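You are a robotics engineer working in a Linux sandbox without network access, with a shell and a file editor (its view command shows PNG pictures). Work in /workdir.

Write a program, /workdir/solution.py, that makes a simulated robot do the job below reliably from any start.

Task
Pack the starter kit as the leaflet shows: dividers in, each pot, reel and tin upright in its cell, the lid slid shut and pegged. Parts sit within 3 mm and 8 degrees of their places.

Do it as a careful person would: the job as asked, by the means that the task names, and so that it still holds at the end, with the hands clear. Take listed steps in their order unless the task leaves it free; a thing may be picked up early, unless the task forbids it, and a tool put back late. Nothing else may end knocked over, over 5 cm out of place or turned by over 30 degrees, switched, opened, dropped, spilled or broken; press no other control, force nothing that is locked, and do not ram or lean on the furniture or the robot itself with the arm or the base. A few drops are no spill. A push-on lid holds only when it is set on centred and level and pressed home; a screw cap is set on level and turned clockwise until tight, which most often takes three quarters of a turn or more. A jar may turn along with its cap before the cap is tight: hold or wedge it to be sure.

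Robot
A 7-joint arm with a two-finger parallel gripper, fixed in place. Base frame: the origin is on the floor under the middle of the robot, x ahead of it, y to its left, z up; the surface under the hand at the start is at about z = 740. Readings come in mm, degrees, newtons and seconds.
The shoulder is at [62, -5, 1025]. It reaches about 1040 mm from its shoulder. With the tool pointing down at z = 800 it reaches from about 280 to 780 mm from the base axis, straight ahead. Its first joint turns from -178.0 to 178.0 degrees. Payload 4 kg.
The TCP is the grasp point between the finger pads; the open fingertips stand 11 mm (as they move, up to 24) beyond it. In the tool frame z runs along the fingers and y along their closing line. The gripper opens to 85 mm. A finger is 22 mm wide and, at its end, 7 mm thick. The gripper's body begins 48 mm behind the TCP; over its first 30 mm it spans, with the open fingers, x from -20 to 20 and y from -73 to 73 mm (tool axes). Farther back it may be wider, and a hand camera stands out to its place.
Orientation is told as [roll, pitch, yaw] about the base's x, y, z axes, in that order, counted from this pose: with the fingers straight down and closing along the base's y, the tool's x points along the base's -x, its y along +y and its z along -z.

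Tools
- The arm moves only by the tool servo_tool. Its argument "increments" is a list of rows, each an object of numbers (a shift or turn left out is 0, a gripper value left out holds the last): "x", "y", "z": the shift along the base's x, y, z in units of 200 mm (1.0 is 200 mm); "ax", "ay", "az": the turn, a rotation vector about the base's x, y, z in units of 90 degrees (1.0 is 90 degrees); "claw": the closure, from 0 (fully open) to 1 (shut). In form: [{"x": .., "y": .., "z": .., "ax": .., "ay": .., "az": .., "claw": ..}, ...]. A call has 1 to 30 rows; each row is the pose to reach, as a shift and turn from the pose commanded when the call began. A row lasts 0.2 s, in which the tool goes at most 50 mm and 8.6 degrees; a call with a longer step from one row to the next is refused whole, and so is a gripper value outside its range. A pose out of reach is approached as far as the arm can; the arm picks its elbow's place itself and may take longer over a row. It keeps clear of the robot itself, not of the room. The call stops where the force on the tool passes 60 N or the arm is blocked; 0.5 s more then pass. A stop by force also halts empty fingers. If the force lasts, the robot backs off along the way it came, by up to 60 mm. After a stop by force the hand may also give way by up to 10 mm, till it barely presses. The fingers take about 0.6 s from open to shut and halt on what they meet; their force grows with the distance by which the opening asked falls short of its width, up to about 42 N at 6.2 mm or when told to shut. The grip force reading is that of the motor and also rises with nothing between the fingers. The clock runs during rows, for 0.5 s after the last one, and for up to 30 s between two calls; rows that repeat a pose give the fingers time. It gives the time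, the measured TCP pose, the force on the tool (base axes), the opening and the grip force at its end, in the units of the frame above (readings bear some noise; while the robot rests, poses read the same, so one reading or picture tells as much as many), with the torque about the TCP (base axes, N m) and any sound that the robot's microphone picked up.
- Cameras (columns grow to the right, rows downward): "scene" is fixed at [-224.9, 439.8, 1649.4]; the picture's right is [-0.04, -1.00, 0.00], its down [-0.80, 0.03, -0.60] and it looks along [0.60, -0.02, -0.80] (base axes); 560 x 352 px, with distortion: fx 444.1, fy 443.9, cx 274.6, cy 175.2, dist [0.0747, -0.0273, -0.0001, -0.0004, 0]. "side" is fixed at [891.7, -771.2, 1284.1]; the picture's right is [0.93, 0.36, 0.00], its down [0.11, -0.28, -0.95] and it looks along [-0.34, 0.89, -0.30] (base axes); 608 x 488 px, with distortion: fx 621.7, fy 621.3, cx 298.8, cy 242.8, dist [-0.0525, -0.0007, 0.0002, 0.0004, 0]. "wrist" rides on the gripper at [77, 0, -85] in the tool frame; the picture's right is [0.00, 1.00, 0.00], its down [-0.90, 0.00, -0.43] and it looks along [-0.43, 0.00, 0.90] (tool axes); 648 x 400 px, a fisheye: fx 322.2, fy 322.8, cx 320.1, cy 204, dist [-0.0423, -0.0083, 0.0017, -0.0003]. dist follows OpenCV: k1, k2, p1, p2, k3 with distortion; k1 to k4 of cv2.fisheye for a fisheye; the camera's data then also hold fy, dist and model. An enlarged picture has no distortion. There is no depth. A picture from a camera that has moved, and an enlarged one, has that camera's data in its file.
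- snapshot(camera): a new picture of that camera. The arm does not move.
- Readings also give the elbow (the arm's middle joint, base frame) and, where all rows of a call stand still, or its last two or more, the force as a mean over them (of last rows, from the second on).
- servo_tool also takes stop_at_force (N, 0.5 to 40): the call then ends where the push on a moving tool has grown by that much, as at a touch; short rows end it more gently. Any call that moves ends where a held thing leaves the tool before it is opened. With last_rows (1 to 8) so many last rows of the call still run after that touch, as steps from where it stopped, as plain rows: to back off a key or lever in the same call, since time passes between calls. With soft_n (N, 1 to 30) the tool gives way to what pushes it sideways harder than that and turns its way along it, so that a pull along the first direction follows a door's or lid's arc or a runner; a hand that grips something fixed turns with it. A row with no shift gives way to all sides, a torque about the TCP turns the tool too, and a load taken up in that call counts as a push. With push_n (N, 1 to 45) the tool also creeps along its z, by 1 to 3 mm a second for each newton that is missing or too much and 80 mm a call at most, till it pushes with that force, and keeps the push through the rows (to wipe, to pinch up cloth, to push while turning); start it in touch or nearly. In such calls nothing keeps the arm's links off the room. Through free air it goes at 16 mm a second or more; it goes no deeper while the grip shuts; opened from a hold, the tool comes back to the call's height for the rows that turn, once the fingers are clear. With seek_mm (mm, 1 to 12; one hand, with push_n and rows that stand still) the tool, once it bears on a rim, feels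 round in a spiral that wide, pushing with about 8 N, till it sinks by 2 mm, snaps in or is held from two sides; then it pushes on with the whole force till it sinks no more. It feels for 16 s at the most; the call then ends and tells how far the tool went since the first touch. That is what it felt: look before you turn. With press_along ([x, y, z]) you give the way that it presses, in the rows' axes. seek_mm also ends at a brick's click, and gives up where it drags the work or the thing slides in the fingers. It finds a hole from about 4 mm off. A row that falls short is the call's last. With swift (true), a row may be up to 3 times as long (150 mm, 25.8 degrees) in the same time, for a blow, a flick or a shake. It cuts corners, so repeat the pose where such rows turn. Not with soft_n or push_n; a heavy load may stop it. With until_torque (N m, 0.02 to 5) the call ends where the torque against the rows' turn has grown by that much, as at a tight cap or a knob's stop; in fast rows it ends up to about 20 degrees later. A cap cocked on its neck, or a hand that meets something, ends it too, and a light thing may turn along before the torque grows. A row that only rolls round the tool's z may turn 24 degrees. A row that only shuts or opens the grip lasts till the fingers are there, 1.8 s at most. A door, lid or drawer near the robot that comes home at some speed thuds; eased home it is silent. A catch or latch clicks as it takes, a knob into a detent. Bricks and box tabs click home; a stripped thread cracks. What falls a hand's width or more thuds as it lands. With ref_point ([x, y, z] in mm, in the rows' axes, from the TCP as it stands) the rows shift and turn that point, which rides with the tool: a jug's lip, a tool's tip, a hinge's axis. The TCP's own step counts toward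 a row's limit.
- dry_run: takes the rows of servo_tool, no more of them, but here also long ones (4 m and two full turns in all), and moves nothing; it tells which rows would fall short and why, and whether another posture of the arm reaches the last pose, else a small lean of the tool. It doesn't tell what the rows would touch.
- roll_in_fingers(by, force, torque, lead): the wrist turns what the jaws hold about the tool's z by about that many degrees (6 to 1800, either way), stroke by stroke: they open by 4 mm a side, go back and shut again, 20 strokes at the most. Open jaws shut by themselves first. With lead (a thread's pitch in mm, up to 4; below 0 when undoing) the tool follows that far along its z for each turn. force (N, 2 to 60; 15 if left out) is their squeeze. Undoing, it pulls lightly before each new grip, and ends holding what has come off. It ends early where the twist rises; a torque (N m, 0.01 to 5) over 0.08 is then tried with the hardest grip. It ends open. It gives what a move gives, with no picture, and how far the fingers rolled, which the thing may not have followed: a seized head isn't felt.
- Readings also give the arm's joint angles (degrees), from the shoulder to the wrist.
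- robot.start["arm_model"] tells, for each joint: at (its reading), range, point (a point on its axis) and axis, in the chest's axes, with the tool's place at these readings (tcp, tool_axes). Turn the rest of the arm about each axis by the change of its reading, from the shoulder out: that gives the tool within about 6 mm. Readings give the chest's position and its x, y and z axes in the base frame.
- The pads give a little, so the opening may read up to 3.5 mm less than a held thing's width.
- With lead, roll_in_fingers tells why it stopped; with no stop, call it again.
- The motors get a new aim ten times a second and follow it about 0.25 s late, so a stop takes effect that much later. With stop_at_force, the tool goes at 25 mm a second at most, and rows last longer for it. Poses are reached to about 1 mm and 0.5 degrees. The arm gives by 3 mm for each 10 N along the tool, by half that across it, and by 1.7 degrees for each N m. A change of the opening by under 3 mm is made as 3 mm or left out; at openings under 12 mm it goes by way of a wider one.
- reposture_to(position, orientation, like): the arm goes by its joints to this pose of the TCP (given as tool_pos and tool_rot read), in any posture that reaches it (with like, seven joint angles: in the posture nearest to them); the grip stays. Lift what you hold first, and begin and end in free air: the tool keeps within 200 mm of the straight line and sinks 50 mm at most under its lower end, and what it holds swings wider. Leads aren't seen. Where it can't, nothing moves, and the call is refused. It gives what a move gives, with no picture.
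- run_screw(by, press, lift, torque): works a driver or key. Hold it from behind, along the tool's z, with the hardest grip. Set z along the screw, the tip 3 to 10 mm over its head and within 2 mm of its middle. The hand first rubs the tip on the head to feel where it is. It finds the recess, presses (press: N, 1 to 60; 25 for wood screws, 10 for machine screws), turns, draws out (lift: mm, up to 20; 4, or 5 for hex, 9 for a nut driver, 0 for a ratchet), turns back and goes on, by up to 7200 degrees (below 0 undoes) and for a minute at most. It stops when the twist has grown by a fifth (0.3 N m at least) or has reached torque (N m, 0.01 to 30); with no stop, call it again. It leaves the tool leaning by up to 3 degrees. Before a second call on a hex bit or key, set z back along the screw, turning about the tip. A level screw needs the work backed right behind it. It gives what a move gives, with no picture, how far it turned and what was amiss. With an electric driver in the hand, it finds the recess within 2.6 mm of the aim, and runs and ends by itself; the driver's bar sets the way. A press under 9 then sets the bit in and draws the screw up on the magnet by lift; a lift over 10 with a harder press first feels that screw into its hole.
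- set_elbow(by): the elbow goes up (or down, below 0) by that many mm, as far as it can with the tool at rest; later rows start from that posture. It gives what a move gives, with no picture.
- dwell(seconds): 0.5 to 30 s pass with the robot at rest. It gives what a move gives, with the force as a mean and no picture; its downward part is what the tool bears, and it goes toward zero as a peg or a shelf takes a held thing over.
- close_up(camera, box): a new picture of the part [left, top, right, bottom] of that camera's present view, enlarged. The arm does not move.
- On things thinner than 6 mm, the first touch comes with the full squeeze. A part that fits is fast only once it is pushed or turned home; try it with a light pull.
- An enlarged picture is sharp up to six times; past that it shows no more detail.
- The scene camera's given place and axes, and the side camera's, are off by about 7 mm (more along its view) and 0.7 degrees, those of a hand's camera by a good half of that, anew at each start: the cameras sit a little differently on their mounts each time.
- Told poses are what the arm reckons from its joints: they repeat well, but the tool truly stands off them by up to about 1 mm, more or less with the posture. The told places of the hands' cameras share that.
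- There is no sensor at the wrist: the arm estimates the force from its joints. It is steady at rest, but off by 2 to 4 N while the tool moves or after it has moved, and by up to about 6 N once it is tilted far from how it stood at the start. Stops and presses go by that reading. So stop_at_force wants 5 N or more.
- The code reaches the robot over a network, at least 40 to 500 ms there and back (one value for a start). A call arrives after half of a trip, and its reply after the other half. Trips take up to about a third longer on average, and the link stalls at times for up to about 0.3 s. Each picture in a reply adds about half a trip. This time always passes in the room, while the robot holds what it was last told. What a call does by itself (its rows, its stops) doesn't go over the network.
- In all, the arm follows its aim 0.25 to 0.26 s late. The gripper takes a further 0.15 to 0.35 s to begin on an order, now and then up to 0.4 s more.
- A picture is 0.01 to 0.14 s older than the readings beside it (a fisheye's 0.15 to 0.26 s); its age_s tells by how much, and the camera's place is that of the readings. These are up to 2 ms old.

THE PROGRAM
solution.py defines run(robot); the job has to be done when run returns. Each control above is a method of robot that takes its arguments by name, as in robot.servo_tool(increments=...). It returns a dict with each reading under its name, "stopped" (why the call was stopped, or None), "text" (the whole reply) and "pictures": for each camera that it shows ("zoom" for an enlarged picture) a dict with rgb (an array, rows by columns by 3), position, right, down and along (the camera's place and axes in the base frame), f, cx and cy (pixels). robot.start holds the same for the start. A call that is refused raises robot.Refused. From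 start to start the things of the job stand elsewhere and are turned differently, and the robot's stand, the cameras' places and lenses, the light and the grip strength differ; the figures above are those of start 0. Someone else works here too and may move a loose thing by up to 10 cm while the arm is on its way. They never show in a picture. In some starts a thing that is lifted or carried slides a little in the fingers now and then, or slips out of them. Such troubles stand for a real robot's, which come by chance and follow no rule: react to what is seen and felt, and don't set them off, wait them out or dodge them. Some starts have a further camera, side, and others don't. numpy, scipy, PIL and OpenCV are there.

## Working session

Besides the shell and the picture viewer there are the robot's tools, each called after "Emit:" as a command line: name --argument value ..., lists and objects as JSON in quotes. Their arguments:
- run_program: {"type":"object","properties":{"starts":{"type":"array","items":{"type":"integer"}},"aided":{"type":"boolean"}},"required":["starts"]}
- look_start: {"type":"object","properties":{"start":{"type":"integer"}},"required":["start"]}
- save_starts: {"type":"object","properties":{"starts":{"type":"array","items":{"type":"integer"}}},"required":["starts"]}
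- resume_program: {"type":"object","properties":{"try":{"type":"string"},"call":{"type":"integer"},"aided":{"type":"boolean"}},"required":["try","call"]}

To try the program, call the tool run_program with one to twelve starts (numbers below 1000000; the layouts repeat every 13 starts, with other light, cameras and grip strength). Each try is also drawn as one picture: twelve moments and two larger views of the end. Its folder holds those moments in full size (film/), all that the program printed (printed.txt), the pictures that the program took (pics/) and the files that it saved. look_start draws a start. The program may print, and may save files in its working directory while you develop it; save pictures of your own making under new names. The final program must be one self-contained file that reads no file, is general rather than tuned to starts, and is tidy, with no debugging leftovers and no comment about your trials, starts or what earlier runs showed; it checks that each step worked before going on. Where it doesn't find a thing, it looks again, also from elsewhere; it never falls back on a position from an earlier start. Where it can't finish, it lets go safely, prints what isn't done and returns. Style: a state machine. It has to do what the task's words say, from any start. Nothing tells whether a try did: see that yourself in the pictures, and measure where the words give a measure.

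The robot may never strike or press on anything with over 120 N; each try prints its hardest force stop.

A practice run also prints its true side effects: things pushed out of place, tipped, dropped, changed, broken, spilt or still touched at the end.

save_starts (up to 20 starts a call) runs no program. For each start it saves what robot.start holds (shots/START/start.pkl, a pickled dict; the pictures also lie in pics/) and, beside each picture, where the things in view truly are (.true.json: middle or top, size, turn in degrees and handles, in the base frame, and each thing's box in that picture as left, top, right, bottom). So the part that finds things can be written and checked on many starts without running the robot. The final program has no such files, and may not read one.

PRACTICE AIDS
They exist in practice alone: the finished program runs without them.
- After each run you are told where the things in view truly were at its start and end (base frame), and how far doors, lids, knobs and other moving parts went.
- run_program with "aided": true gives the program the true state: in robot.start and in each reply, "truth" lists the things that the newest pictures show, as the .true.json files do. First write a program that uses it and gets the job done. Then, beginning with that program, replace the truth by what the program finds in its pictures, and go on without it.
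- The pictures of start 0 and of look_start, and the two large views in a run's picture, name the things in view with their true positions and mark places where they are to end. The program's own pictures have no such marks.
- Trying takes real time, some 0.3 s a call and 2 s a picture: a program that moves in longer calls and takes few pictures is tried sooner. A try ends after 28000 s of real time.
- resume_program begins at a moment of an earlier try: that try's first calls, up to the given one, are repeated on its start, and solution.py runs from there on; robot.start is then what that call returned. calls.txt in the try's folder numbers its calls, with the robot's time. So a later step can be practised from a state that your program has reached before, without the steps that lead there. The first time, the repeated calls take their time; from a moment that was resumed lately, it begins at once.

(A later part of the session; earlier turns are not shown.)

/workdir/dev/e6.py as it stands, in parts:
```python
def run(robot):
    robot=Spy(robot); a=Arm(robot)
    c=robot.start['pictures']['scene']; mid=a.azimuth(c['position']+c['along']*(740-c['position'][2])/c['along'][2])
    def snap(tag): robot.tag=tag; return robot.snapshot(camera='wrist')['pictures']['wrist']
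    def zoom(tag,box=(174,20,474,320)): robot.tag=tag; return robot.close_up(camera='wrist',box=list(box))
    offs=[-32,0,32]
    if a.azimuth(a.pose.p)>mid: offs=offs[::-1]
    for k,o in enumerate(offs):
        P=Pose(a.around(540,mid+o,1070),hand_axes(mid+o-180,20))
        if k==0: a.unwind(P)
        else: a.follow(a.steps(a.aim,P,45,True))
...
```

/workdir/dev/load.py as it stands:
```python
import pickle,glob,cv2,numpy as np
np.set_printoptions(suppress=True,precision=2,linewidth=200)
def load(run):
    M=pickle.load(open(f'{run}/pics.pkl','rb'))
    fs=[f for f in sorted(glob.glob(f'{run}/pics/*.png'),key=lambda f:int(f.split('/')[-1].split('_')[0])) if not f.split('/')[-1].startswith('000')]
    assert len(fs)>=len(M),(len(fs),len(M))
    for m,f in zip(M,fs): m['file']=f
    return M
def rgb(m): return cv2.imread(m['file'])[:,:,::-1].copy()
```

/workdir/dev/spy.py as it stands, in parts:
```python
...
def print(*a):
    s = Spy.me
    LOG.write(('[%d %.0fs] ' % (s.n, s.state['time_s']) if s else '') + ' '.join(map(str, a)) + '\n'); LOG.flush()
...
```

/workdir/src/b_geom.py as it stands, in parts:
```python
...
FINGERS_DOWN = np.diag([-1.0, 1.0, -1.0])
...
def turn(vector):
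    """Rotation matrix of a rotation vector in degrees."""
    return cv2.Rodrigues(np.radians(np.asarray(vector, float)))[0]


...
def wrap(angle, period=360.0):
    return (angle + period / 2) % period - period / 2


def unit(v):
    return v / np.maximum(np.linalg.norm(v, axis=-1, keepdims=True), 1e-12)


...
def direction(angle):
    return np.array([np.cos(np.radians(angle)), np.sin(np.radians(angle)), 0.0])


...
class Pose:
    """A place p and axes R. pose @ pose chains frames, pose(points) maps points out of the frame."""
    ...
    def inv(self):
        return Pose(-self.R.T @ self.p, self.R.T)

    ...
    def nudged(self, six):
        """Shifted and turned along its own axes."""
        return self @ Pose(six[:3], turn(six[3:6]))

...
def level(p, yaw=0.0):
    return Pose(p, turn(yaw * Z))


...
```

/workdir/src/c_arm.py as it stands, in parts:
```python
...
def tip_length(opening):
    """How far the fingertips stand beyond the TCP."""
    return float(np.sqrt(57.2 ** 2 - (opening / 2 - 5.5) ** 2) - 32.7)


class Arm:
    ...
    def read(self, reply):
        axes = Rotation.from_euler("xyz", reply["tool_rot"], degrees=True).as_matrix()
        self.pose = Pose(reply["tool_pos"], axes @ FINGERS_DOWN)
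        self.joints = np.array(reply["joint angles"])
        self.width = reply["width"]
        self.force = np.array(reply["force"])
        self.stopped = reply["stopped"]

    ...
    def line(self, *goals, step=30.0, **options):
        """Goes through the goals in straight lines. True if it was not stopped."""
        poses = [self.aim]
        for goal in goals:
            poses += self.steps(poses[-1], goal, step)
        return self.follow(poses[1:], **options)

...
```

View /workdir/v/m.png

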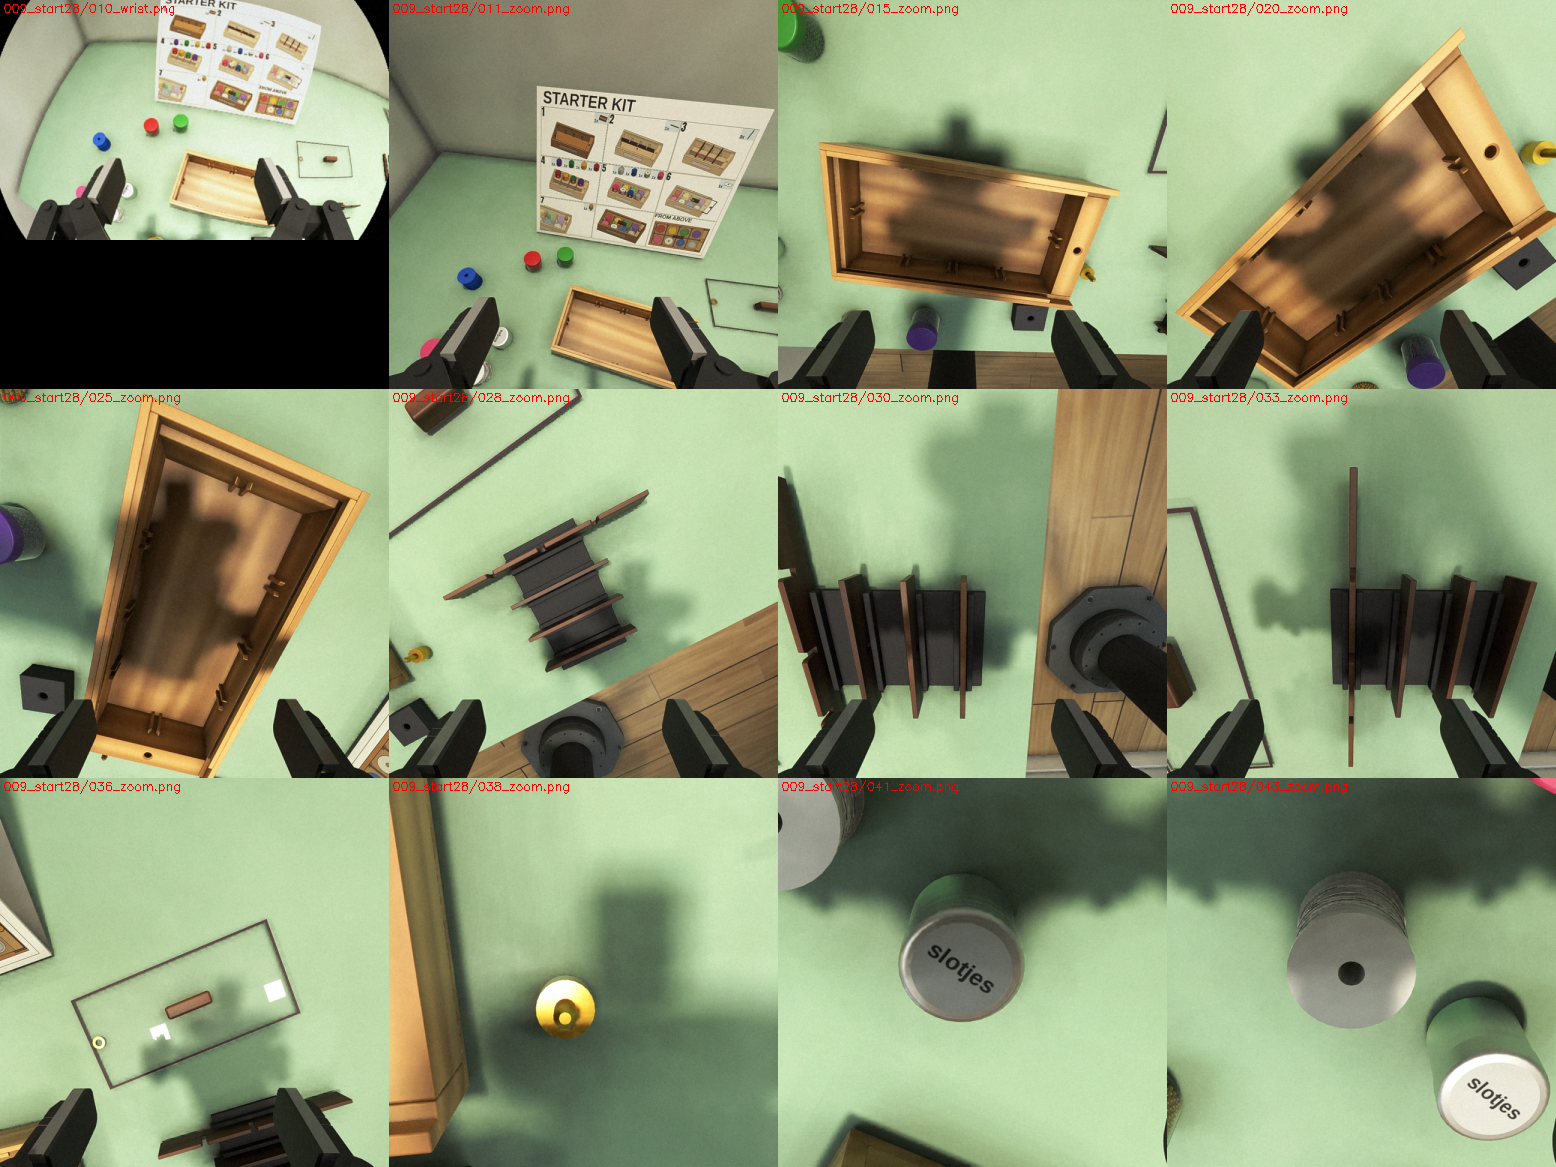

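```bash
cd /workdir && cat > src/d_view.py <<'E'


# ---------------------------------------------------------------- pictures

TABLE = 740.0
CAMERA = Pose((77, 0, -85), turn(-25.5 * Y) @ turn(90 * Z))


class Solid:
    """A cuboid between two corners of a frame."""

    def __init__(self, low, high, pose=Pose()):
        self.low, self.high, self.pose = np.array(low, float), np.array(high, float), pose

    def placed(self, pose):
        return Solid(self.low, self.high, pose @ self.pose)

    def hides(self, eye, points, slack=0.3):
        """For each point: does the cuboid lie between it and the eye?"""
        into = self.pose.inv()
        eye, rays = into(eye), into(points) - into(eye)
        rays = np.where(np.abs(rays) < 1e-9, 1e-9, rays)
        a, b = (self.low + slack - eye) / rays, (self.high - slack - eye) / rays
        enter, leave = np.minimum(a, b).max(-1), np.maximum(a, b).min(-1)
        return (enter < leave) & (enter < 1) & (leave > 0)

    def distance(self, points):
        local = self.pose.inv()(points)
        beyond = np.maximum(self.low - local, local - self.high)
        return np.linalg.norm(np.maximum(beyond, 0), axis=-1) + np.minimum(beyond.max(-1), 0)


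def finger_solids(opening):
    tip, half = tip_length(opening), opening / 2
    parts = [((-12.5, half - 1, tip - 38), (12.5, half + 15, tip + 2)),
             ((-21, 0, -60), (21, max(half + 34, 64), tip - 33))]
    return [Solid(low, high, level((0, 0, 0), yaw)) for low, high in parts for yaw in (0, 180)]


class View:
    """An enlarged picture of the hand camera. Its colours are scaled so that the table is grey."""

    def __init__(self, picture, hand, opening):
        left, _, right = np.linalg.svd(np.c_[picture["right"], picture["down"], picture["along"]])
        self.told = self.camera = Pose(picture["position"], left @ right)
        self.focal, self.centre = picture["f"], np.array([picture["cx"], picture["cy"]])
        self.image = picture["rgb"].astype(np.float32)
        self.hand = hand
        self.fingers = [solid.placed(hand) for solid in finger_solids(opening)]

    def table_colour(self):
        pixels = self.image.reshape(-1, 3)[::7]
        green = pixels[(pixels[:, 1] > 1.08 * pixels[:, 0]) & (pixels[:, 1] > 0.95 * pixels[:, 2])
                       & (pixels[:, 1] > 60) & (pixels[:, 1] < 250)]
        return green / green[:, 1:2]

    def balance(self, table_colour):
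        self.image /= table_colour.astype(np.float32)

    def correct(self, mount):
        self.camera = self.told.nudged(mount)

    def project(self, points, camera=None):
        local = (camera or self.camera).inv()(points)
        return self.centre + self.focal * local[..., :2] / np.maximum(local[..., 2:], 1e-3)

    def rays(self, pixels):
        flat = (np.asarray(pixels, float) - self.centre) / self.focal
        return unit(np.concatenate([flat, np.ones_like(flat[..., :1])], -1) @ self.camera.R.T)

    def sees(self, points, solids=(), border=3):
        pixels = self.project(points)
        seen = ((pixels > border) & (pixels < np.array(self.image.shape[1::-1]) - 1 - border)).all(-1)
        for solid in [*self.fingers, *solids]:
            seen[seen] = ~solid.hides(self.camera.p, points[seen])
        return seen

    def sample(self, pixels):
        grid = np.clip(pixels, -1e4, 1e4).astype(np.float32)
        return cv2.remap(self.image, grid, None, cv2.INTER_LINEAR, borderMode=cv2.BORDER_REPLICATE)


# What changes from the inner side of an edge to its outer side, as weights of red, green and blue.
ANY = (0.0, 0.0, 0.0)
DARKER = (-0.33, -0.33, -0.33)
LIGHTER = (0.33, 0.33, 0.33)
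GREENER = (-1.0, 1.0, 0.0)
BLUER = (-0.7, 0.0, 0.7)


def edge(a, b, outward, change, spacing=4.0):
    """Sample points of a straight edge: rows of place, direction, outward direction and change."""
    a, b = np.array(a, float), np.array(b, float)
    count = max(3, int(np.linalg.norm(b - a) / spacing))
    places = a + np.outer((np.arange(count) + 0.5) / count, b - a)
    return np.c_[places, np.tile([*unit(b - a), *outward, *change], (count, 1))]


def ring(centre, radius, change, count=36):
    out = np.array([direction(angle) for angle in np.arange(count) * 360 / count])
    return np.c_[centre + radius * out, np.cross(Z, out), out, np.tile(change, (count, 1))]


class Sighting:
    """The contrast across the visible edges of a shape in one view, around where they are expected."""

    def __init__(self, view, shape, pose, reach, solids=()):
        rows = shape.edges(pose.inv()(view.camera.p))
        solids = [*solids, *(solid.placed(pose) for solid in shape.solids)]
        rows = rows[view.sees(pose(rows[:, :3]), solids)]
        self.view, self.places, self.rows = view, rows[:, :3], rows
        if not len(rows):
            return
        self.pixels = view.project(pose(self.places))
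        along = unit(view.project(pose(self.places + 0.1 * rows[:, 3:6])) - self.pixels)
        outward = view.project(pose(self.places + 0.1 * rows[:, 6:9])) - self.pixels
        self.normals = along[:, ::-1] * [-1, 1]
        self.normals *= np.where((self.normals * outward).sum(1) < 0, -1, 1)[:, None]
        self.scale = view.focal / np.median(view.camera.inv()(pose(self.places))[:, 2])
        blur = float(np.clip(0.18 * self.scale, 0.8, 2.0))
        self.offsets = np.arange(-1, 1.001, 1 / np.ceil(2 * (reach * self.scale + 3 * blur)))
        self.offsets *= len(self.offsets) // 2 / 2
        across = self.pixels[:, None] + self.offsets[:, None] * self.normals[:, None]
        colours = np.mean([view.sample(across + k * blur * along[:, None]) for k in range(-2, 3)], 0)
        slope = gaussian_filter1d(colours, 2 * blur, axis=1, order=1, mode="nearest") * 7 * blur
        slope /= gaussian_filter1d(colours.mean(2), 10 * blur, axis=1, mode="nearest")[..., None] + 15
        grey = slope.mean(2, keepdims=True)
        plain = np.linalg.norm(0.3 * grey + (slope - grey), axis=2)
        change = rows[:, None, 9:]
        self.contrast = np.where(change.any(2), (slope * change).sum(2), plain)

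    def match(self, spread):
        """Per sample: the best edge's offset in pixels, and a weight from 0 (none found) to 1."""
        c = self.contrast
        peaks = np.where((c[:, 1:-1] > c[:, :-2]) & (c[:, 1:-1] >= c[:, 2:]), c[:, 1:-1], 0).clip(0)
        near = np.exp(-0.5 * (self.offsets[1:-1] / (spread * self.scale + 0.5)) ** 2)
        best = (peaks * near).argmax(1) + 1
        index = np.arange(len(c))
        before, top, after = (c[index, best + k] for k in (-1, 0, 1))
        fine = 0.25 * (before - after) / np.minimum(before - 2 * top + after, -1e-9)
        weight = np.clip((peaks[index, best - 1] - 0.025) / 0.075, 0, 1)
        return self.offsets[best] + fine.clip(-0.5, 0.5), weight


FLAT = (0, 1, 5)
UPRIGHT = (0, 1)
FREE = (0, 1, 2, 3, 4, 5)


def fit(shape, pose, views, free=FLAT, reach=6.0, solids=(), mount=None):
    """Moves the shape along the free ones of its six axes till its edges lie on those in the views.

    Returns the pose and the share of its edges that were found. A mount that is given is fitted too.
    """
    free, share = list(free), 0.0
    spreads = [reach / 2 ** k for k in range(6) if reach / 2 ** k > 0.6] + [0.6, 0.4]
    for spread in spreads:
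        sightings = [Sighting(view, shape, pose, 2 * spread, solids) for view in views]
        sightings = [s for s in sightings if len(s.places) > 3]
        if not sightings:
            return pose, 0.0
        matches = [s.match(spread) for s in sightings]
        weights = np.concatenate([weight for _, weight in matches])

        def moved(x):
            six = np.zeros(6)
            six[free] = x[:len(free)]
            return pose.nudged(six)

        def misses(x):
            """In mm, across the edges."""
            parts = []
            for s, (offset, _) in zip(sightings, matches):
                camera = None if mount is None else s.view.told.nudged(mount + x[len(free):])
                shift = s.view.project(moved(x)(s.places), camera) - s.pixels
                parts.append(((shift * s.normals).sum(1) - offset) / s.scale)
            return np.concatenate(parts)

        x = np.zeros(len(free) + (0 if mount is None else 6))
        miss = misses(x)
        if len(x):
            slopes = np.array([misses(step) - miss for step in 0.01 * np.eye(len(x))]).T / 0.01
            for width in spread * np.array([2, 1, 0.7, 0.5, 0.35, 0.35]):
                trust = weights / (1 + ((miss + slopes @ x) / width) ** 2) ** 2
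                x = -np.linalg.solve(slopes.T * trust @ slopes + 0.02 * np.eye(len(x)), slopes.T * trust @ miss)
        tolerance = np.concatenate([np.full(len(s.places), 0.3 + 0.7 / s.scale) for s in sightings])
        share = float(np.mean(weights * (np.abs(misses(x)) < tolerance)))
        pose = moved(x)
        if mount is not None:
            mount += x[len(free):]
            for view in views:
                view.correct(mount)
    return pose, share
E
cat > src/e_shapes.py <<'E'


# ---------------------------------------------------------------- the parts

class Box:
    """Origin on the table under its middle; x points to the open end with the peg hole."""
    RIM, LEDGE, FLOOR = 63.0, 52.0, 8.0
    HOLE = np.array([111.3, 0.0, LEDGE])
    solids = [Solid((-121.5, 52, 0), (96, 61, RIM)), Solid((-121.5, -61, 0), (96, -52, RIM)),
              Solid((90, 56, 0), (121.5, 61, RIM)), Solid((90, -61, 0), (121.5, -56, RIM)),
              Solid((-121.5, -61, 0), (-116.5, 61, RIM)), Solid((-121.5, -61, 0), (-112, 61, LEDGE)),
              Solid((100, -61, 0), (121.5, 61, LEDGE))]

    @classmethod
    def edges(cls, eye):
        rows = [edge((-121.5, -58, cls.RIM), (-121.5, 58, cls.RIM), -X, GREENER if eye[0] > -121 else DARKER),
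                edge((-116.5, -50, cls.RIM), (-116.5, 50, cls.RIM), X, DARKER, 8),
                edge((-112, -50, cls.LEDGE), (-112, 50, cls.LEDGE), X, DARKER),
                edge((100, -50, cls.LEDGE), (100, 50, cls.LEDGE), -X, DARKER),
                edge((121.5, -53, cls.LEDGE), (121.5, 53, cls.LEDGE), X, GREENER if eye[0] < 121 else DARKER),
                ring(cls.HOLE - 1.25 * Z, 3.25, LIGHTER, 16)]
        for side in (1, -1):
            outside = GREENER if side * eye[1] < 60 else DARKER
            rows += [edge((-118, side * 61, cls.RIM), (118, side * 61, cls.RIM), side * Y, outside),
                     edge((-113, side * 52, cls.RIM), (92, side * 52, cls.RIM), -side * Y, DARKER, 6)]
        return np.vstack(rows)
E
cat > dev/lib.py <<'E'
import glob as _g
for _f in sorted(_g.glob('/workdir/src/[a-g]_*.py')): exec(compile(open(_f).read(),_f,'exec'))
exec(open('/workdir/dev/load.py').read())
def hand(m): return Pose(m['tool_pos'],Rotation.from_euler('xyz',m['tool_rot'],degrees=True).as_matrix()@FINGERS_DOWN)
def view(m,col=None,mount=None):
    v=View(dict(m['pic'],rgb=rgb(m)),hand(m),m['width']); v.raw=rgb(m); v.m=m
    if col is not None: v.balance(col)
    if mount is not None: v.correct(mount)
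    return v
def tru(m,name,k=0): return [t for t in m['truth'] if name in t['name']][k]
def tpose(t): return level([*t['centre'][:2],t['foot_top_z'][0]],t['yaw'])
def draw(v,shape,pose,solids=(),im=None,gain=1.0):
    im=np.clip(255*(v.raw[:,:,::-1]/255.*gain)**0.8,0,255).astype(np.uint8).copy() if im is None else im
    s=Sighting(v,shape,pose,1.2,solids)
    if len(s.places):
        off,w=s.match(0.5)
        for p,o,k in zip(s.pixels,off,w):
            good=k>0.5 and abs(o)<0.3*s.scale+0.7
            cv2.circle(im,(int(p[0]*16),int(p[1]*16)),16,(255,255,0) if good else (255,0,255),-1,cv2.LINE_AA,4)
    return im
def sheet(ims,cols,sc=1,out='/workdir/v/m.png'):
    ims=[cv2.resize(i,None,fx=sc,fy=sc,interpolation=cv2.INTER_AREA if sc<1 else cv2.INTER_CUBIC) for i in ims]
    H=max(i.shape[0] for i in ims);W=max(i.shape[1] for i in ims);M=np.zeros(((len(ims)+cols-1)//cols*H,cols*W,3),np.uint8)
    for k,i in enumerate(ims): M[k//cols*H:k//cols*H+i.shape[0],k%cols*W:k%cols*W+i.shape[1]]=i
    cv2.imwrite(out,M)
E
cat > dev/t1.py <<'E'
exec(open('/workdir/dev/lib.py').read())
import time
cal={}; res={}
for r in sorted(glob.glob('runs/009_*')):
    M=load(r); ms=[m for m in M if m['tag']=='box']
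    col=np.median(np.vstack([view(m).table_colour() for m in M if m['tag'] in('rack','lid')]),0)
    ms=[m for m in ms if tru(m,'kit box')['centre']==tru(ms[-1],'kit box')['centre']]
    V=[view(m,col) for m in ms]; T=tpose(tru(ms[-1],'kit box')); mount=np.zeros(6); t=time.time()
    P,sh=fit(Box,T.nudged(np.r_[3,-4,0,0,0,2]),V,reach=12,mount=mount)
    each=[fit(Box,P,[v],reach=2) for v in V]
    print(r[-7:],col,len(V),'%.2f'%sh,(P.p-T.p)[:2],'%.2f'%wrap(P.yaw-T.yaw),mount,'%.1fs'%(time.time()-t),' '.join('%.2f/%.2f/%.2f'%(np.linalg.norm(q.p-P.p),wrap(q.yaw-P.yaw),s) for q,s in each))
    cal[r]=(col,mount,P.p,P.yaw)
    for v in V:
        s=Sighting(v,Box,P,1.2); off,w=s.match(0.5)
        for row,o,k in zip(s.rows,off,w):
            key=('hole',) if abs(row[2]-50.75)<.01 else ('x',row[0],row[2],row[9]) if abs(row[6])>.5 else ('y',row[1],row[2],row[9])
            res.setdefault(key,[]).append((o/s.scale,k))
pickle.dump(cal,open('v/cal009.pkl','wb'))
for k,v in sorted(res.items(),key=str):
    v=np.array(v); g=v[:,1]>.5; print([str(x) for x in k],len(v),'found %.2f'%g.mean(),np.percentile(v[g,0],[25,50,75]))
print(hand(M[3]).inv().R@V[0].told.R*0+(V[0].hand.inv()@V[0].told).R,(V[0].hand.inv()@V[0].told).p,CAMERA.R)
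sheet([draw(v,Box,P) for v in V[:3]],3)
E
python dev/t1.py
```

```text
start26 [0.8  1.   0.85] 5 0.91 [ 0.2  -0.48] 3.22 [-5.79 -0.26 -0.26  0.02  1.58 -2.43] 0.3s 0.54/-0.05/0.89 0.14/-0.02/0.84 0.15/-0.06/1.00 0.04/0.00/0.98 0.09/0.08/0.93
start27 [0.78 1.   0.86] 5 0.89 [-0.62 -0.15] 5.67 [-6.8   3.27 -6.92 -0.3   2.8  -5.39] 0.4s 0.07/-0.02/0.89 0.04/0.03/0.88 0.32/0.00/0.96 0.13/0.04/0.88 0.04/-0.02/0.83
start28 [0.88 1.   0.78] 5 0.93 [-0.01 -0.3 ] -1.41 [ 2.66 -1.49  2.89 -0.05 -0.25  1.54] 0.3s 0.04/-0.03/0.89 0.40/-0.01/1.00 0.08/0.02/0.99 0.28/-0.02/0.89 0.09/0.04/0.83
start29 [0.87 1.   0.72] 5 0.92 [-0.28 -0.33] -2.54 [ 2.69  0.08 -0.42  0.1  -0.9   2.02] 0.3s 0.02/0.05/0.89 0.02/-0.01/0.89 0.07/-0.03/0.84 0.27/-0.05/0.98 0.03/-0.08/0.99
start30 [0.85 1.   0.83] 5 0.86 [-0.25 -0.44] 3.51 [-1.1   0.89 -2.37 -0.59  1.27 -2.52] 0.3s 0.41/0.14/0.92 0.15/0.06/1.00 0.29/0.06/0.98 0.76/-0.05/0.88 0.65/0.05/0.86
start31 [0.9  1.   0.78] 3 0.87 [-1.48 -1.13] 1.33 [-2.99  1.27 -6.32 -0.39  0.56 -1.01] 0.2s 0.44/0.33/0.74 0.02/0.01/0.86 0.08/-0.01/0.98
start32 [0.85 1.   0.75] 5 0.90 [-1.53  0.05] 10.31 [-10.29   0.49 -10.63   0.25   4.44  -8.91] 0.3s 0.17/0.04/0.87 0.07/0.03/0.91 0.06/-0.03/0.90 0.06/0.00/0.90 0.11/-0.05/0.87
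start33 [0.81 1.   0.78] 5 0.87 [ 0.07 -0.4 ] -6.25 [ 4.5  -1.22  4.09  0.15 -2.18  5.52] 0.3s 0.06/0.04/0.90 0.42/0.07/0.96 0.04/-0.02/0.83 0.23/-0.02/0.86 0.56/-0.01/0.84
start34 [0.71 1.   0.89] 5 0.96 [ 0.11 -0.25] -11.94 [12.49  3.97  6.68 -0.43 -5.32 11.36] 0.3s 0.30/-0.07/1.00 0.08/0.11/0.96 0.01/0.00/1.00 0.20/0.03/0.98 0.13/0.06/0.85
start35 [0.81 1.   0.83] 5 0.90 [-0.73 -0.08] -2.95 [ 2.8  -2.21 -1.91  0.24 -1.26  2.52] 0.4s 0.06/-0.03/0.95 0.26/0.07/0.87 0.13/0.00/0.98 0.23/-0.06/0.94 0.31/-0.01/0.93
start36 [0.81 1.   0.86] 5 0.92 [0.96 0.44] 3.42 [-2.41 -1.39 -1.54 -0.12  1.85 -3.56] 0.5s 0.19/-0.02/0.90 0.01/0.07/0.88 0.37/0.02/0.83 0.10/-0.05/0.97 0.20/0.08/0.96
start38 [0.81 1.   0.81] 5 0.92 [-0.86  0.61] 4.12 [-2.94  0.16 -4.76 -0.2   1.52 -3.67] 0.5s 0.16/-0.01/0.95 0.27/0.02/1.00 0.09/0.01/0.98 0.18/-0.03/0.90 0.09/-0.01/0.87
['x', '-112.0', '52.0', '-0.33'] 941 found 0.98 [-0.65 -0.38 -0.13]
['x', '-116.5', '63.0', '-0.33'] 387 found 1.00 [-0.14 -0.01  0.17]
['x', '-121.5', '63.0', '-1.0'] 900 found 0.98 [-0.31 -0.11  0.  ]
['x', '100.0', '52.0', '-0.33'] 1138 found 0.99 [0.04 0.17 0.4 ]
['x', '121.5', '52.0', '-1.0'] 1091 found 1.00 [0.09 0.29 0.46]
['y', '-52.0', '63.0', '-0.33'] 1687 found 0.98 [-0.19 -0.07  0.02]
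['y', '-61.0', '63.0', '-0.33'] 413 found 0.80 [-0.64 -0.19  0.02]
['y', '-61.0', '63.0', '-1.0'] 2330 found 1.00 [-0.15 -0.05  0.05]
['y', '52.0', '63.0', '-0.33'] 1735 found 0.97 [-0.16 -0.02  0.06]
['y', '61.0', '63.0', '-0.33'] 670 found 0.87 [-0.34 -0.12  0.08]
['y', '61.0', '63.0', '-1.0'] 2174 found 1.00 [-0.12 -0.01  0.07]
[[ 0.   -0.9  -0.43]
 [ 1.    0.   -0.  ]
 [ 0.   -0.43  0.9 ]] [ 76.62   0.68 -84.87] [[ 0.   -0.9  -0.43]
 [ 1.    0.    0.  ]
 [ 0.   -0.43  0.9 ]]
```

```bash
cd /workdir && python - <<'E'
import re
s=open('src/d_view.py').read()
s=s.replace("""                trust = weights / (1 + ((miss + slopes @ x) / width) ** 2) ** 2
                x = -np.linalg.solve(slopes.T * trust @ slopes + 0.02 * np.eye(len(x)), slopes.T * trust @ miss)
""","""                weighted = slopes.T * weights / (1 + ((miss + slopes @ x) / width) ** 2) ** 2
                x = -np.linalg.solve(weighted @ slopes + np.diag(stiffness), weighted @ miss + pull)
""")
s=s.replace("""        x = np.zeros(len(free) + (0 if mount is None else 6))
""","""        stiffness, pull = np.full(len(free), 0.02), np.zeros(len(free))
        if mount is not None:
            stiffness, pull = np.r_[stiffness, MOUNT_STIFFNESS], np.r_[pull, MOUNT_STIFFNESS * mount]
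        x = np.zeros(len(pull))
""")
s=s.replace("FREE = (0, 1, 2, 3, 4, 5)\n","FREE = (0, 1, 2, 3, 4, 5)\nMOUNT_STIFFNESS = np.array([0.3, 0.3, 0.3, 20.0, 20.0, 20.0])\n")
open('src/d_view.py','w').write(s)
E
cat >> dev/lib.py <<'E'
class Geo:
    """regress edge offsets on outward and z shifts per edge group"""
    def __init__(s): s.d={}
    def add(s,v,shape,P,key,solids=()):
        g=Sighting(v,shape,P,1.5,solids)
        if not len(g.places): return
        off,w=g.match(0.7)
        a=((v.project(P(g.places+0.1*g.rows[:,6:9]))-g.pixels)*g.normals).sum(1)*10/g.scale
        b=((v.project(P(g.places+0.1*Z))-g.pixels)*g.normals).sum(1)*10/g.scale
        for row,o,k,aa,bb in zip(g.rows,off/g.scale,w,a,b): s.d.setdefault(key(row),[]).append((o,k,aa,bb))
    def show(s):
        for k,v in sorted(s.d.items(),key=str):
            v=np.array(v); g=v[v[:,1]>.5]
            if len(g)<10: print(k,len(v),'few'); continue
            x=least_squares(lambda x:np.r_[g[:,2:]@x-g[:,0],x[1]*.2],[0,0],loss='cauchy',f_scale=.2)
            print(k,len(v),'found %.2f'%(len(g)/len(v)),'med %.2f'%np.median(g[:,0]),'out,dz',x.x,'res %.2f'%np.median(np.abs(x.fun)))
def linekey(row): return ('x %.1f z %.1f'%(row[0],row[2]) if abs(row[6])>.99 else 'y %.1f z %.1f'%(row[1],row[2]) if abs(row[7])>.99 else 'ring z %.1f'%row[2])+' c%.1f'%row[9]
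E
python - <<'E'
s=open('dev/t1.py').read()
i=s.index('    for v in V:\n        s=Sight')
s=s[:i]+"    for v in V: geo.add(v,Box,P,linekey)\npickle.dump(cal,open('v/cal009.pkl','wb'))\ngeo.show()\n"
s=s.replace('res={}','geo=Geo()')
open('dev/t1.py','w').write(s)
E
python dev/t1.py | cut -c1-150
```

```text
start26 [0.8  1.   0.85] 5 0.90 [ 0.25 -0.49] 0.34 [-1.05 -0.3  -0.32  0.05  0.16  0.1 ] 0.4s 0.50/-0.07/0.89 0.06/0.08/0.85 0.14/-0.08/0.94 0.36/0.02
start27 [0.78 1.   0.86] 5 0.87 [-0.54 -0.01] -0.37 [ 1.83  3.51 -6.6  -0.12  0.04 -0.02] 0.3s 0.10/-0.01/0.91 0.55/0.02/0.85 0.21/-0.05/0.92 0.50/-0.
start28 [0.88 1.   0.78] 5 0.92 [ 0.01 -0.2 ] 0.11 [ 1.26 -1.28  2.97  0.04  0.25  0.09] 0.3s 0.09/0.01/0.88 0.50/0.00/1.00 0.27/0.03/0.98 0.32/-0.03/
start29 [0.87 1.   0.72] 5 0.92 [-0.28 -0.33] -0.32 [-0.16 -0.16 -0.46  0.05  0.02  0.01] 0.4s 0.03/0.04/0.88 0.02/-0.02/0.89 0.07/-0.03/0.84 0.26/-0.
start30 [0.85 1.   0.83] 5 0.87 [-0.29 -0.4 ] 0.74 [ 2.15  2.13 -1.97 -0.23  0.16  0.03] 0.4s 0.55/0.00/0.91 0.17/0.09/1.00 0.34/0.06/0.99 0.76/-0.02/
start31 [0.9  1.   0.78] 3 0.82 [-0.87  0.17] 0.23 [-0.85  2.26 -5.71 -0.07 -0.06 -0.01] 0.2s 0.34/0.32/0.66 0.03/0.02/0.86 0.03/0.00/0.96
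start32 [0.85 1.   0.75] 5 0.89 [-1.58  0.2 ] 0.44 [  3.68  -0.18 -10.73   0.19   0.22   0.02] 0.4s 0.19/-0.03/0.86 0.34/0.04/0.91 0.09/-0.01/0.89 0.0
start33 [0.81 1.   0.78] 5 0.85 [ 0.07 -0.41] -0.34 [-2.45 -1.51  4.01  0.11  0.1   0.1 ] 0.4s 0.50/0.08/0.89 0.48/0.02/0.96 0.01/-0.04/0.92 0.10/-0.0
start34 [0.71 1.   0.89] 5 0.96 [ 0.34 -0.23] 0.58 [-2.47  3.48  6.17 -0.26 -0.03  0.04] 0.4s 0.12/-0.10/1.00 0.16/0.10/0.98 0.00/-0.01/0.95 0.38/-0.0
start35 [0.81 1.   0.83] 5 0.91 [-0.72 -0.13] -0.16 [-1.15 -2.36 -1.88  0.21 -0.04  0.  ] 0.4s 0.08/-0.03/0.94 0.27/0.08/0.88 0.07/0.01/0.99 0.21/-0.0
start36 [0.81 1.   0.86] 5 0.92 [1.   0.41] -0.53 [ 2.87 -1.08 -1.48 -0.04  0.18  0.02] 0.4s 0.14/-0.04/0.86 0.02/0.07/0.88 0.39/0.02/0.84 0.06/-0.06/
start38 [0.81 1.   0.81] 5 0.90 [-0.71  0.57] 0.19 [ 2.08  0.55 -4.69 -0.09 -0.07 -0.08] 0.5s 0.48/-0.05/0.94 0.09/0.05/1.00 0.04/0.02/0.94 0.16/-0.07
x -112.0 z 52.0 c-0.3 922 found 0.98 med -0.36 out,dz [-0.65 -0.52] res 0.14
x -116.5 z 63.0 c-0.3 382 found 1.00 med -0.02 out,dz [-0.    0.07] res 0.16
x -121.5 z 63.0 c-1.0 903 found 0.99 med -0.12 out,dz [-0.15  0.1 ] res 0.17
x 100.0 z 52.0 c-0.3 1132 found 1.00 med 0.24 out,dz [ 0.22 -0.06] res 0.21
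x 121.5 z 52.0 c-1.0 1088 found 1.00 med 0.22 out,dz [0.06 0.26] res 0.20
y -52.0 z 63.0 c-0.3 1697 found 0.98 med -0.06 out,dz [-0.05  0.04] res 0.11
y -61.0 z 63.0 c-0.3 413 found 0.82 med -0.19 out,dz [0.08 4.7 ] res 0.27
y -61.0 z 63.0 c-1.0 2327 found 1.00 med -0.07 out,dz [-0.01 -0.17] res 0.11
y 52.0 z 63.0 c-0.3 1740 found 0.97 med -0.00 out,dz [-0.04 -0.1 ] res 0.13
y 61.0 z 63.0 c-0.3 670 found 0.91 med -0.11 out,dz [-0.21 -0.96] res 0.27
y 61.0 z 63.0 c-1.0 2181 found 1.00 med -0.03 out,dz [-0.03 -0.  ] res 0.11
```

```bash
cd /workdir && sed -i 's/(-112, 61, LEDGE)/(-112.5, 61, LEDGE)/; s/Solid((100, -61, 0)/Solid((99.5, -61, 0)/; s/edge((-112, -50, cls.LEDGE), (-112, 50, cls.LEDGE)/edge((-112.6, -50, cls.LEDGE), (-112.6, 50, cls.LEDGE)/; s/edge((100, -50, cls.LEDGE), (100, 50, cls.LEDGE)/edge((99.6, -50, cls.LEDGE), (99.6, 50, cls.LEDGE)/' src/e_shapes.py && python dev/t1.py | tail -11 && cat > dev/t2.py <<'E'
exec(open('/workdir/dev/lib.py').read())
cal=pickle.load(open('v/cal009.pkl','rb'))
VS=[]
for r,(col,mount,p,yaw) in cal.items():
    M=load(r); ms=[m for m in M if m['tag']=='box']
    ms=[m for m in ms if tru(m,'kit box')['centre']==tru(ms[-1],'kit box')['centre']]
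    for m in ms:
        v=view(m,col,mount); VS.append((v,fit(Box,level(p,yaw),[v],reach=2)[0]))
def avg(xr,yr,z,res=0.08):
    xs=np.arange(*xr,res); ys=np.arange(yr[1],yr[0],-res); G=np.stack(np.broadcast_arrays(xs[None],ys[:,None],z),-1); acc=0;n=0
    for v,P in VS:
        W=P(G); c=W[len(ys)//2,len(xs)//2][None]
        if not v.sees(c,[s.placed(P) for s in Box.solids],30)[0]: continue
        im=v.sample(v.project(W)).mean(2); acc=acc+im/im.mean(); n+=1
    a=acc/n; a=(a-a.min())/(a.max()-a.min()); im=cv2.cvtColor((a*255).astype(np.uint8),cv2.COLOR_GRAY2BGR)
    for x in np.arange(np.ceil(xr[0]),xr[1]):
        u=int(round((x-xr[0])/res)); cv2.line(im,(u,0),(u,10 if x%5==0 else 4),(0,0,255)); 
        if x%5==0: cv2.putText(im,'%d'%x,(u-10,22),0,.4,(0,0,255))
    for y in np.arange(np.ceil(yr[0]),yr[1]):
        u=int(round((yr[1]-y)/res)); cv2.line(im,(0,u),(10 if y%5==0 else 4,u),(0,0,255))
        if y%5==0: cv2.putText(im,'%d'%y,(12,u+4),0,.4,(0,0,255))
    return im
sheet([avg((96,126),(-15,15),52),avg((-21,9),(33,63),35),avg((-75,-45),(-63,-33),35),avg((33,63),(33,63),35),avg((80,110),(-15,15),35),avg((92,125),(36,66),63),avg((92,125),(36,66),52),avg((-125,-95),(-15,15),35)],4)
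E
python dev/t2.py
```

```text
x -112.6 z 52.0 c-0.3 922 found 0.98 med 0.02 out,dz [-0.05 -0.19] res 0.11
x -116.5 z 63.0 c-0.3 384 found 1.00 med -0.16 out,dz [-0.01  0.31] res 0.13
x -121.5 z 63.0 c-1.0 904 found 0.99 med -0.01 out,dz [-0.16  0.33] res 0.12
x 121.5 z 52.0 c-1.0 1086 found 1.00 med 0.04 out,dz [-0.04  0.14] res 0.10
x 99.6 z 52.0 c-0.3 1134 found 1.00 med 0.03 out,dz [ 0.02 -0.05] res 0.09
y -52.0 z 63.0 c-0.3 1699 found 0.98 med -0.05 out,dz [-0.06 -0.01] res 0.11
y -61.0 z 63.0 c-0.3 413 found 0.82 med -0.20 out,dz [0.03 3.51] res 0.27
y -61.0 z 63.0 c-1.0 2326 found 1.00 med -0.06 out,dz [-0.   -0.19] res 0.11
y 52.0 z 63.0 c-0.3 1741 found 0.97 med -0.01 out,dz [-0.05 -0.16] res 0.13
y 61.0 z 63.0 c-0.3 670 found 0.90 med -0.09 out,dz [-0.15 -0.26] res 0.27
y 61.0 z 63.0 c-1.0 2179 found 1.00 med -0.03 out,dz [-0.02 -0.05] res 0.10
```

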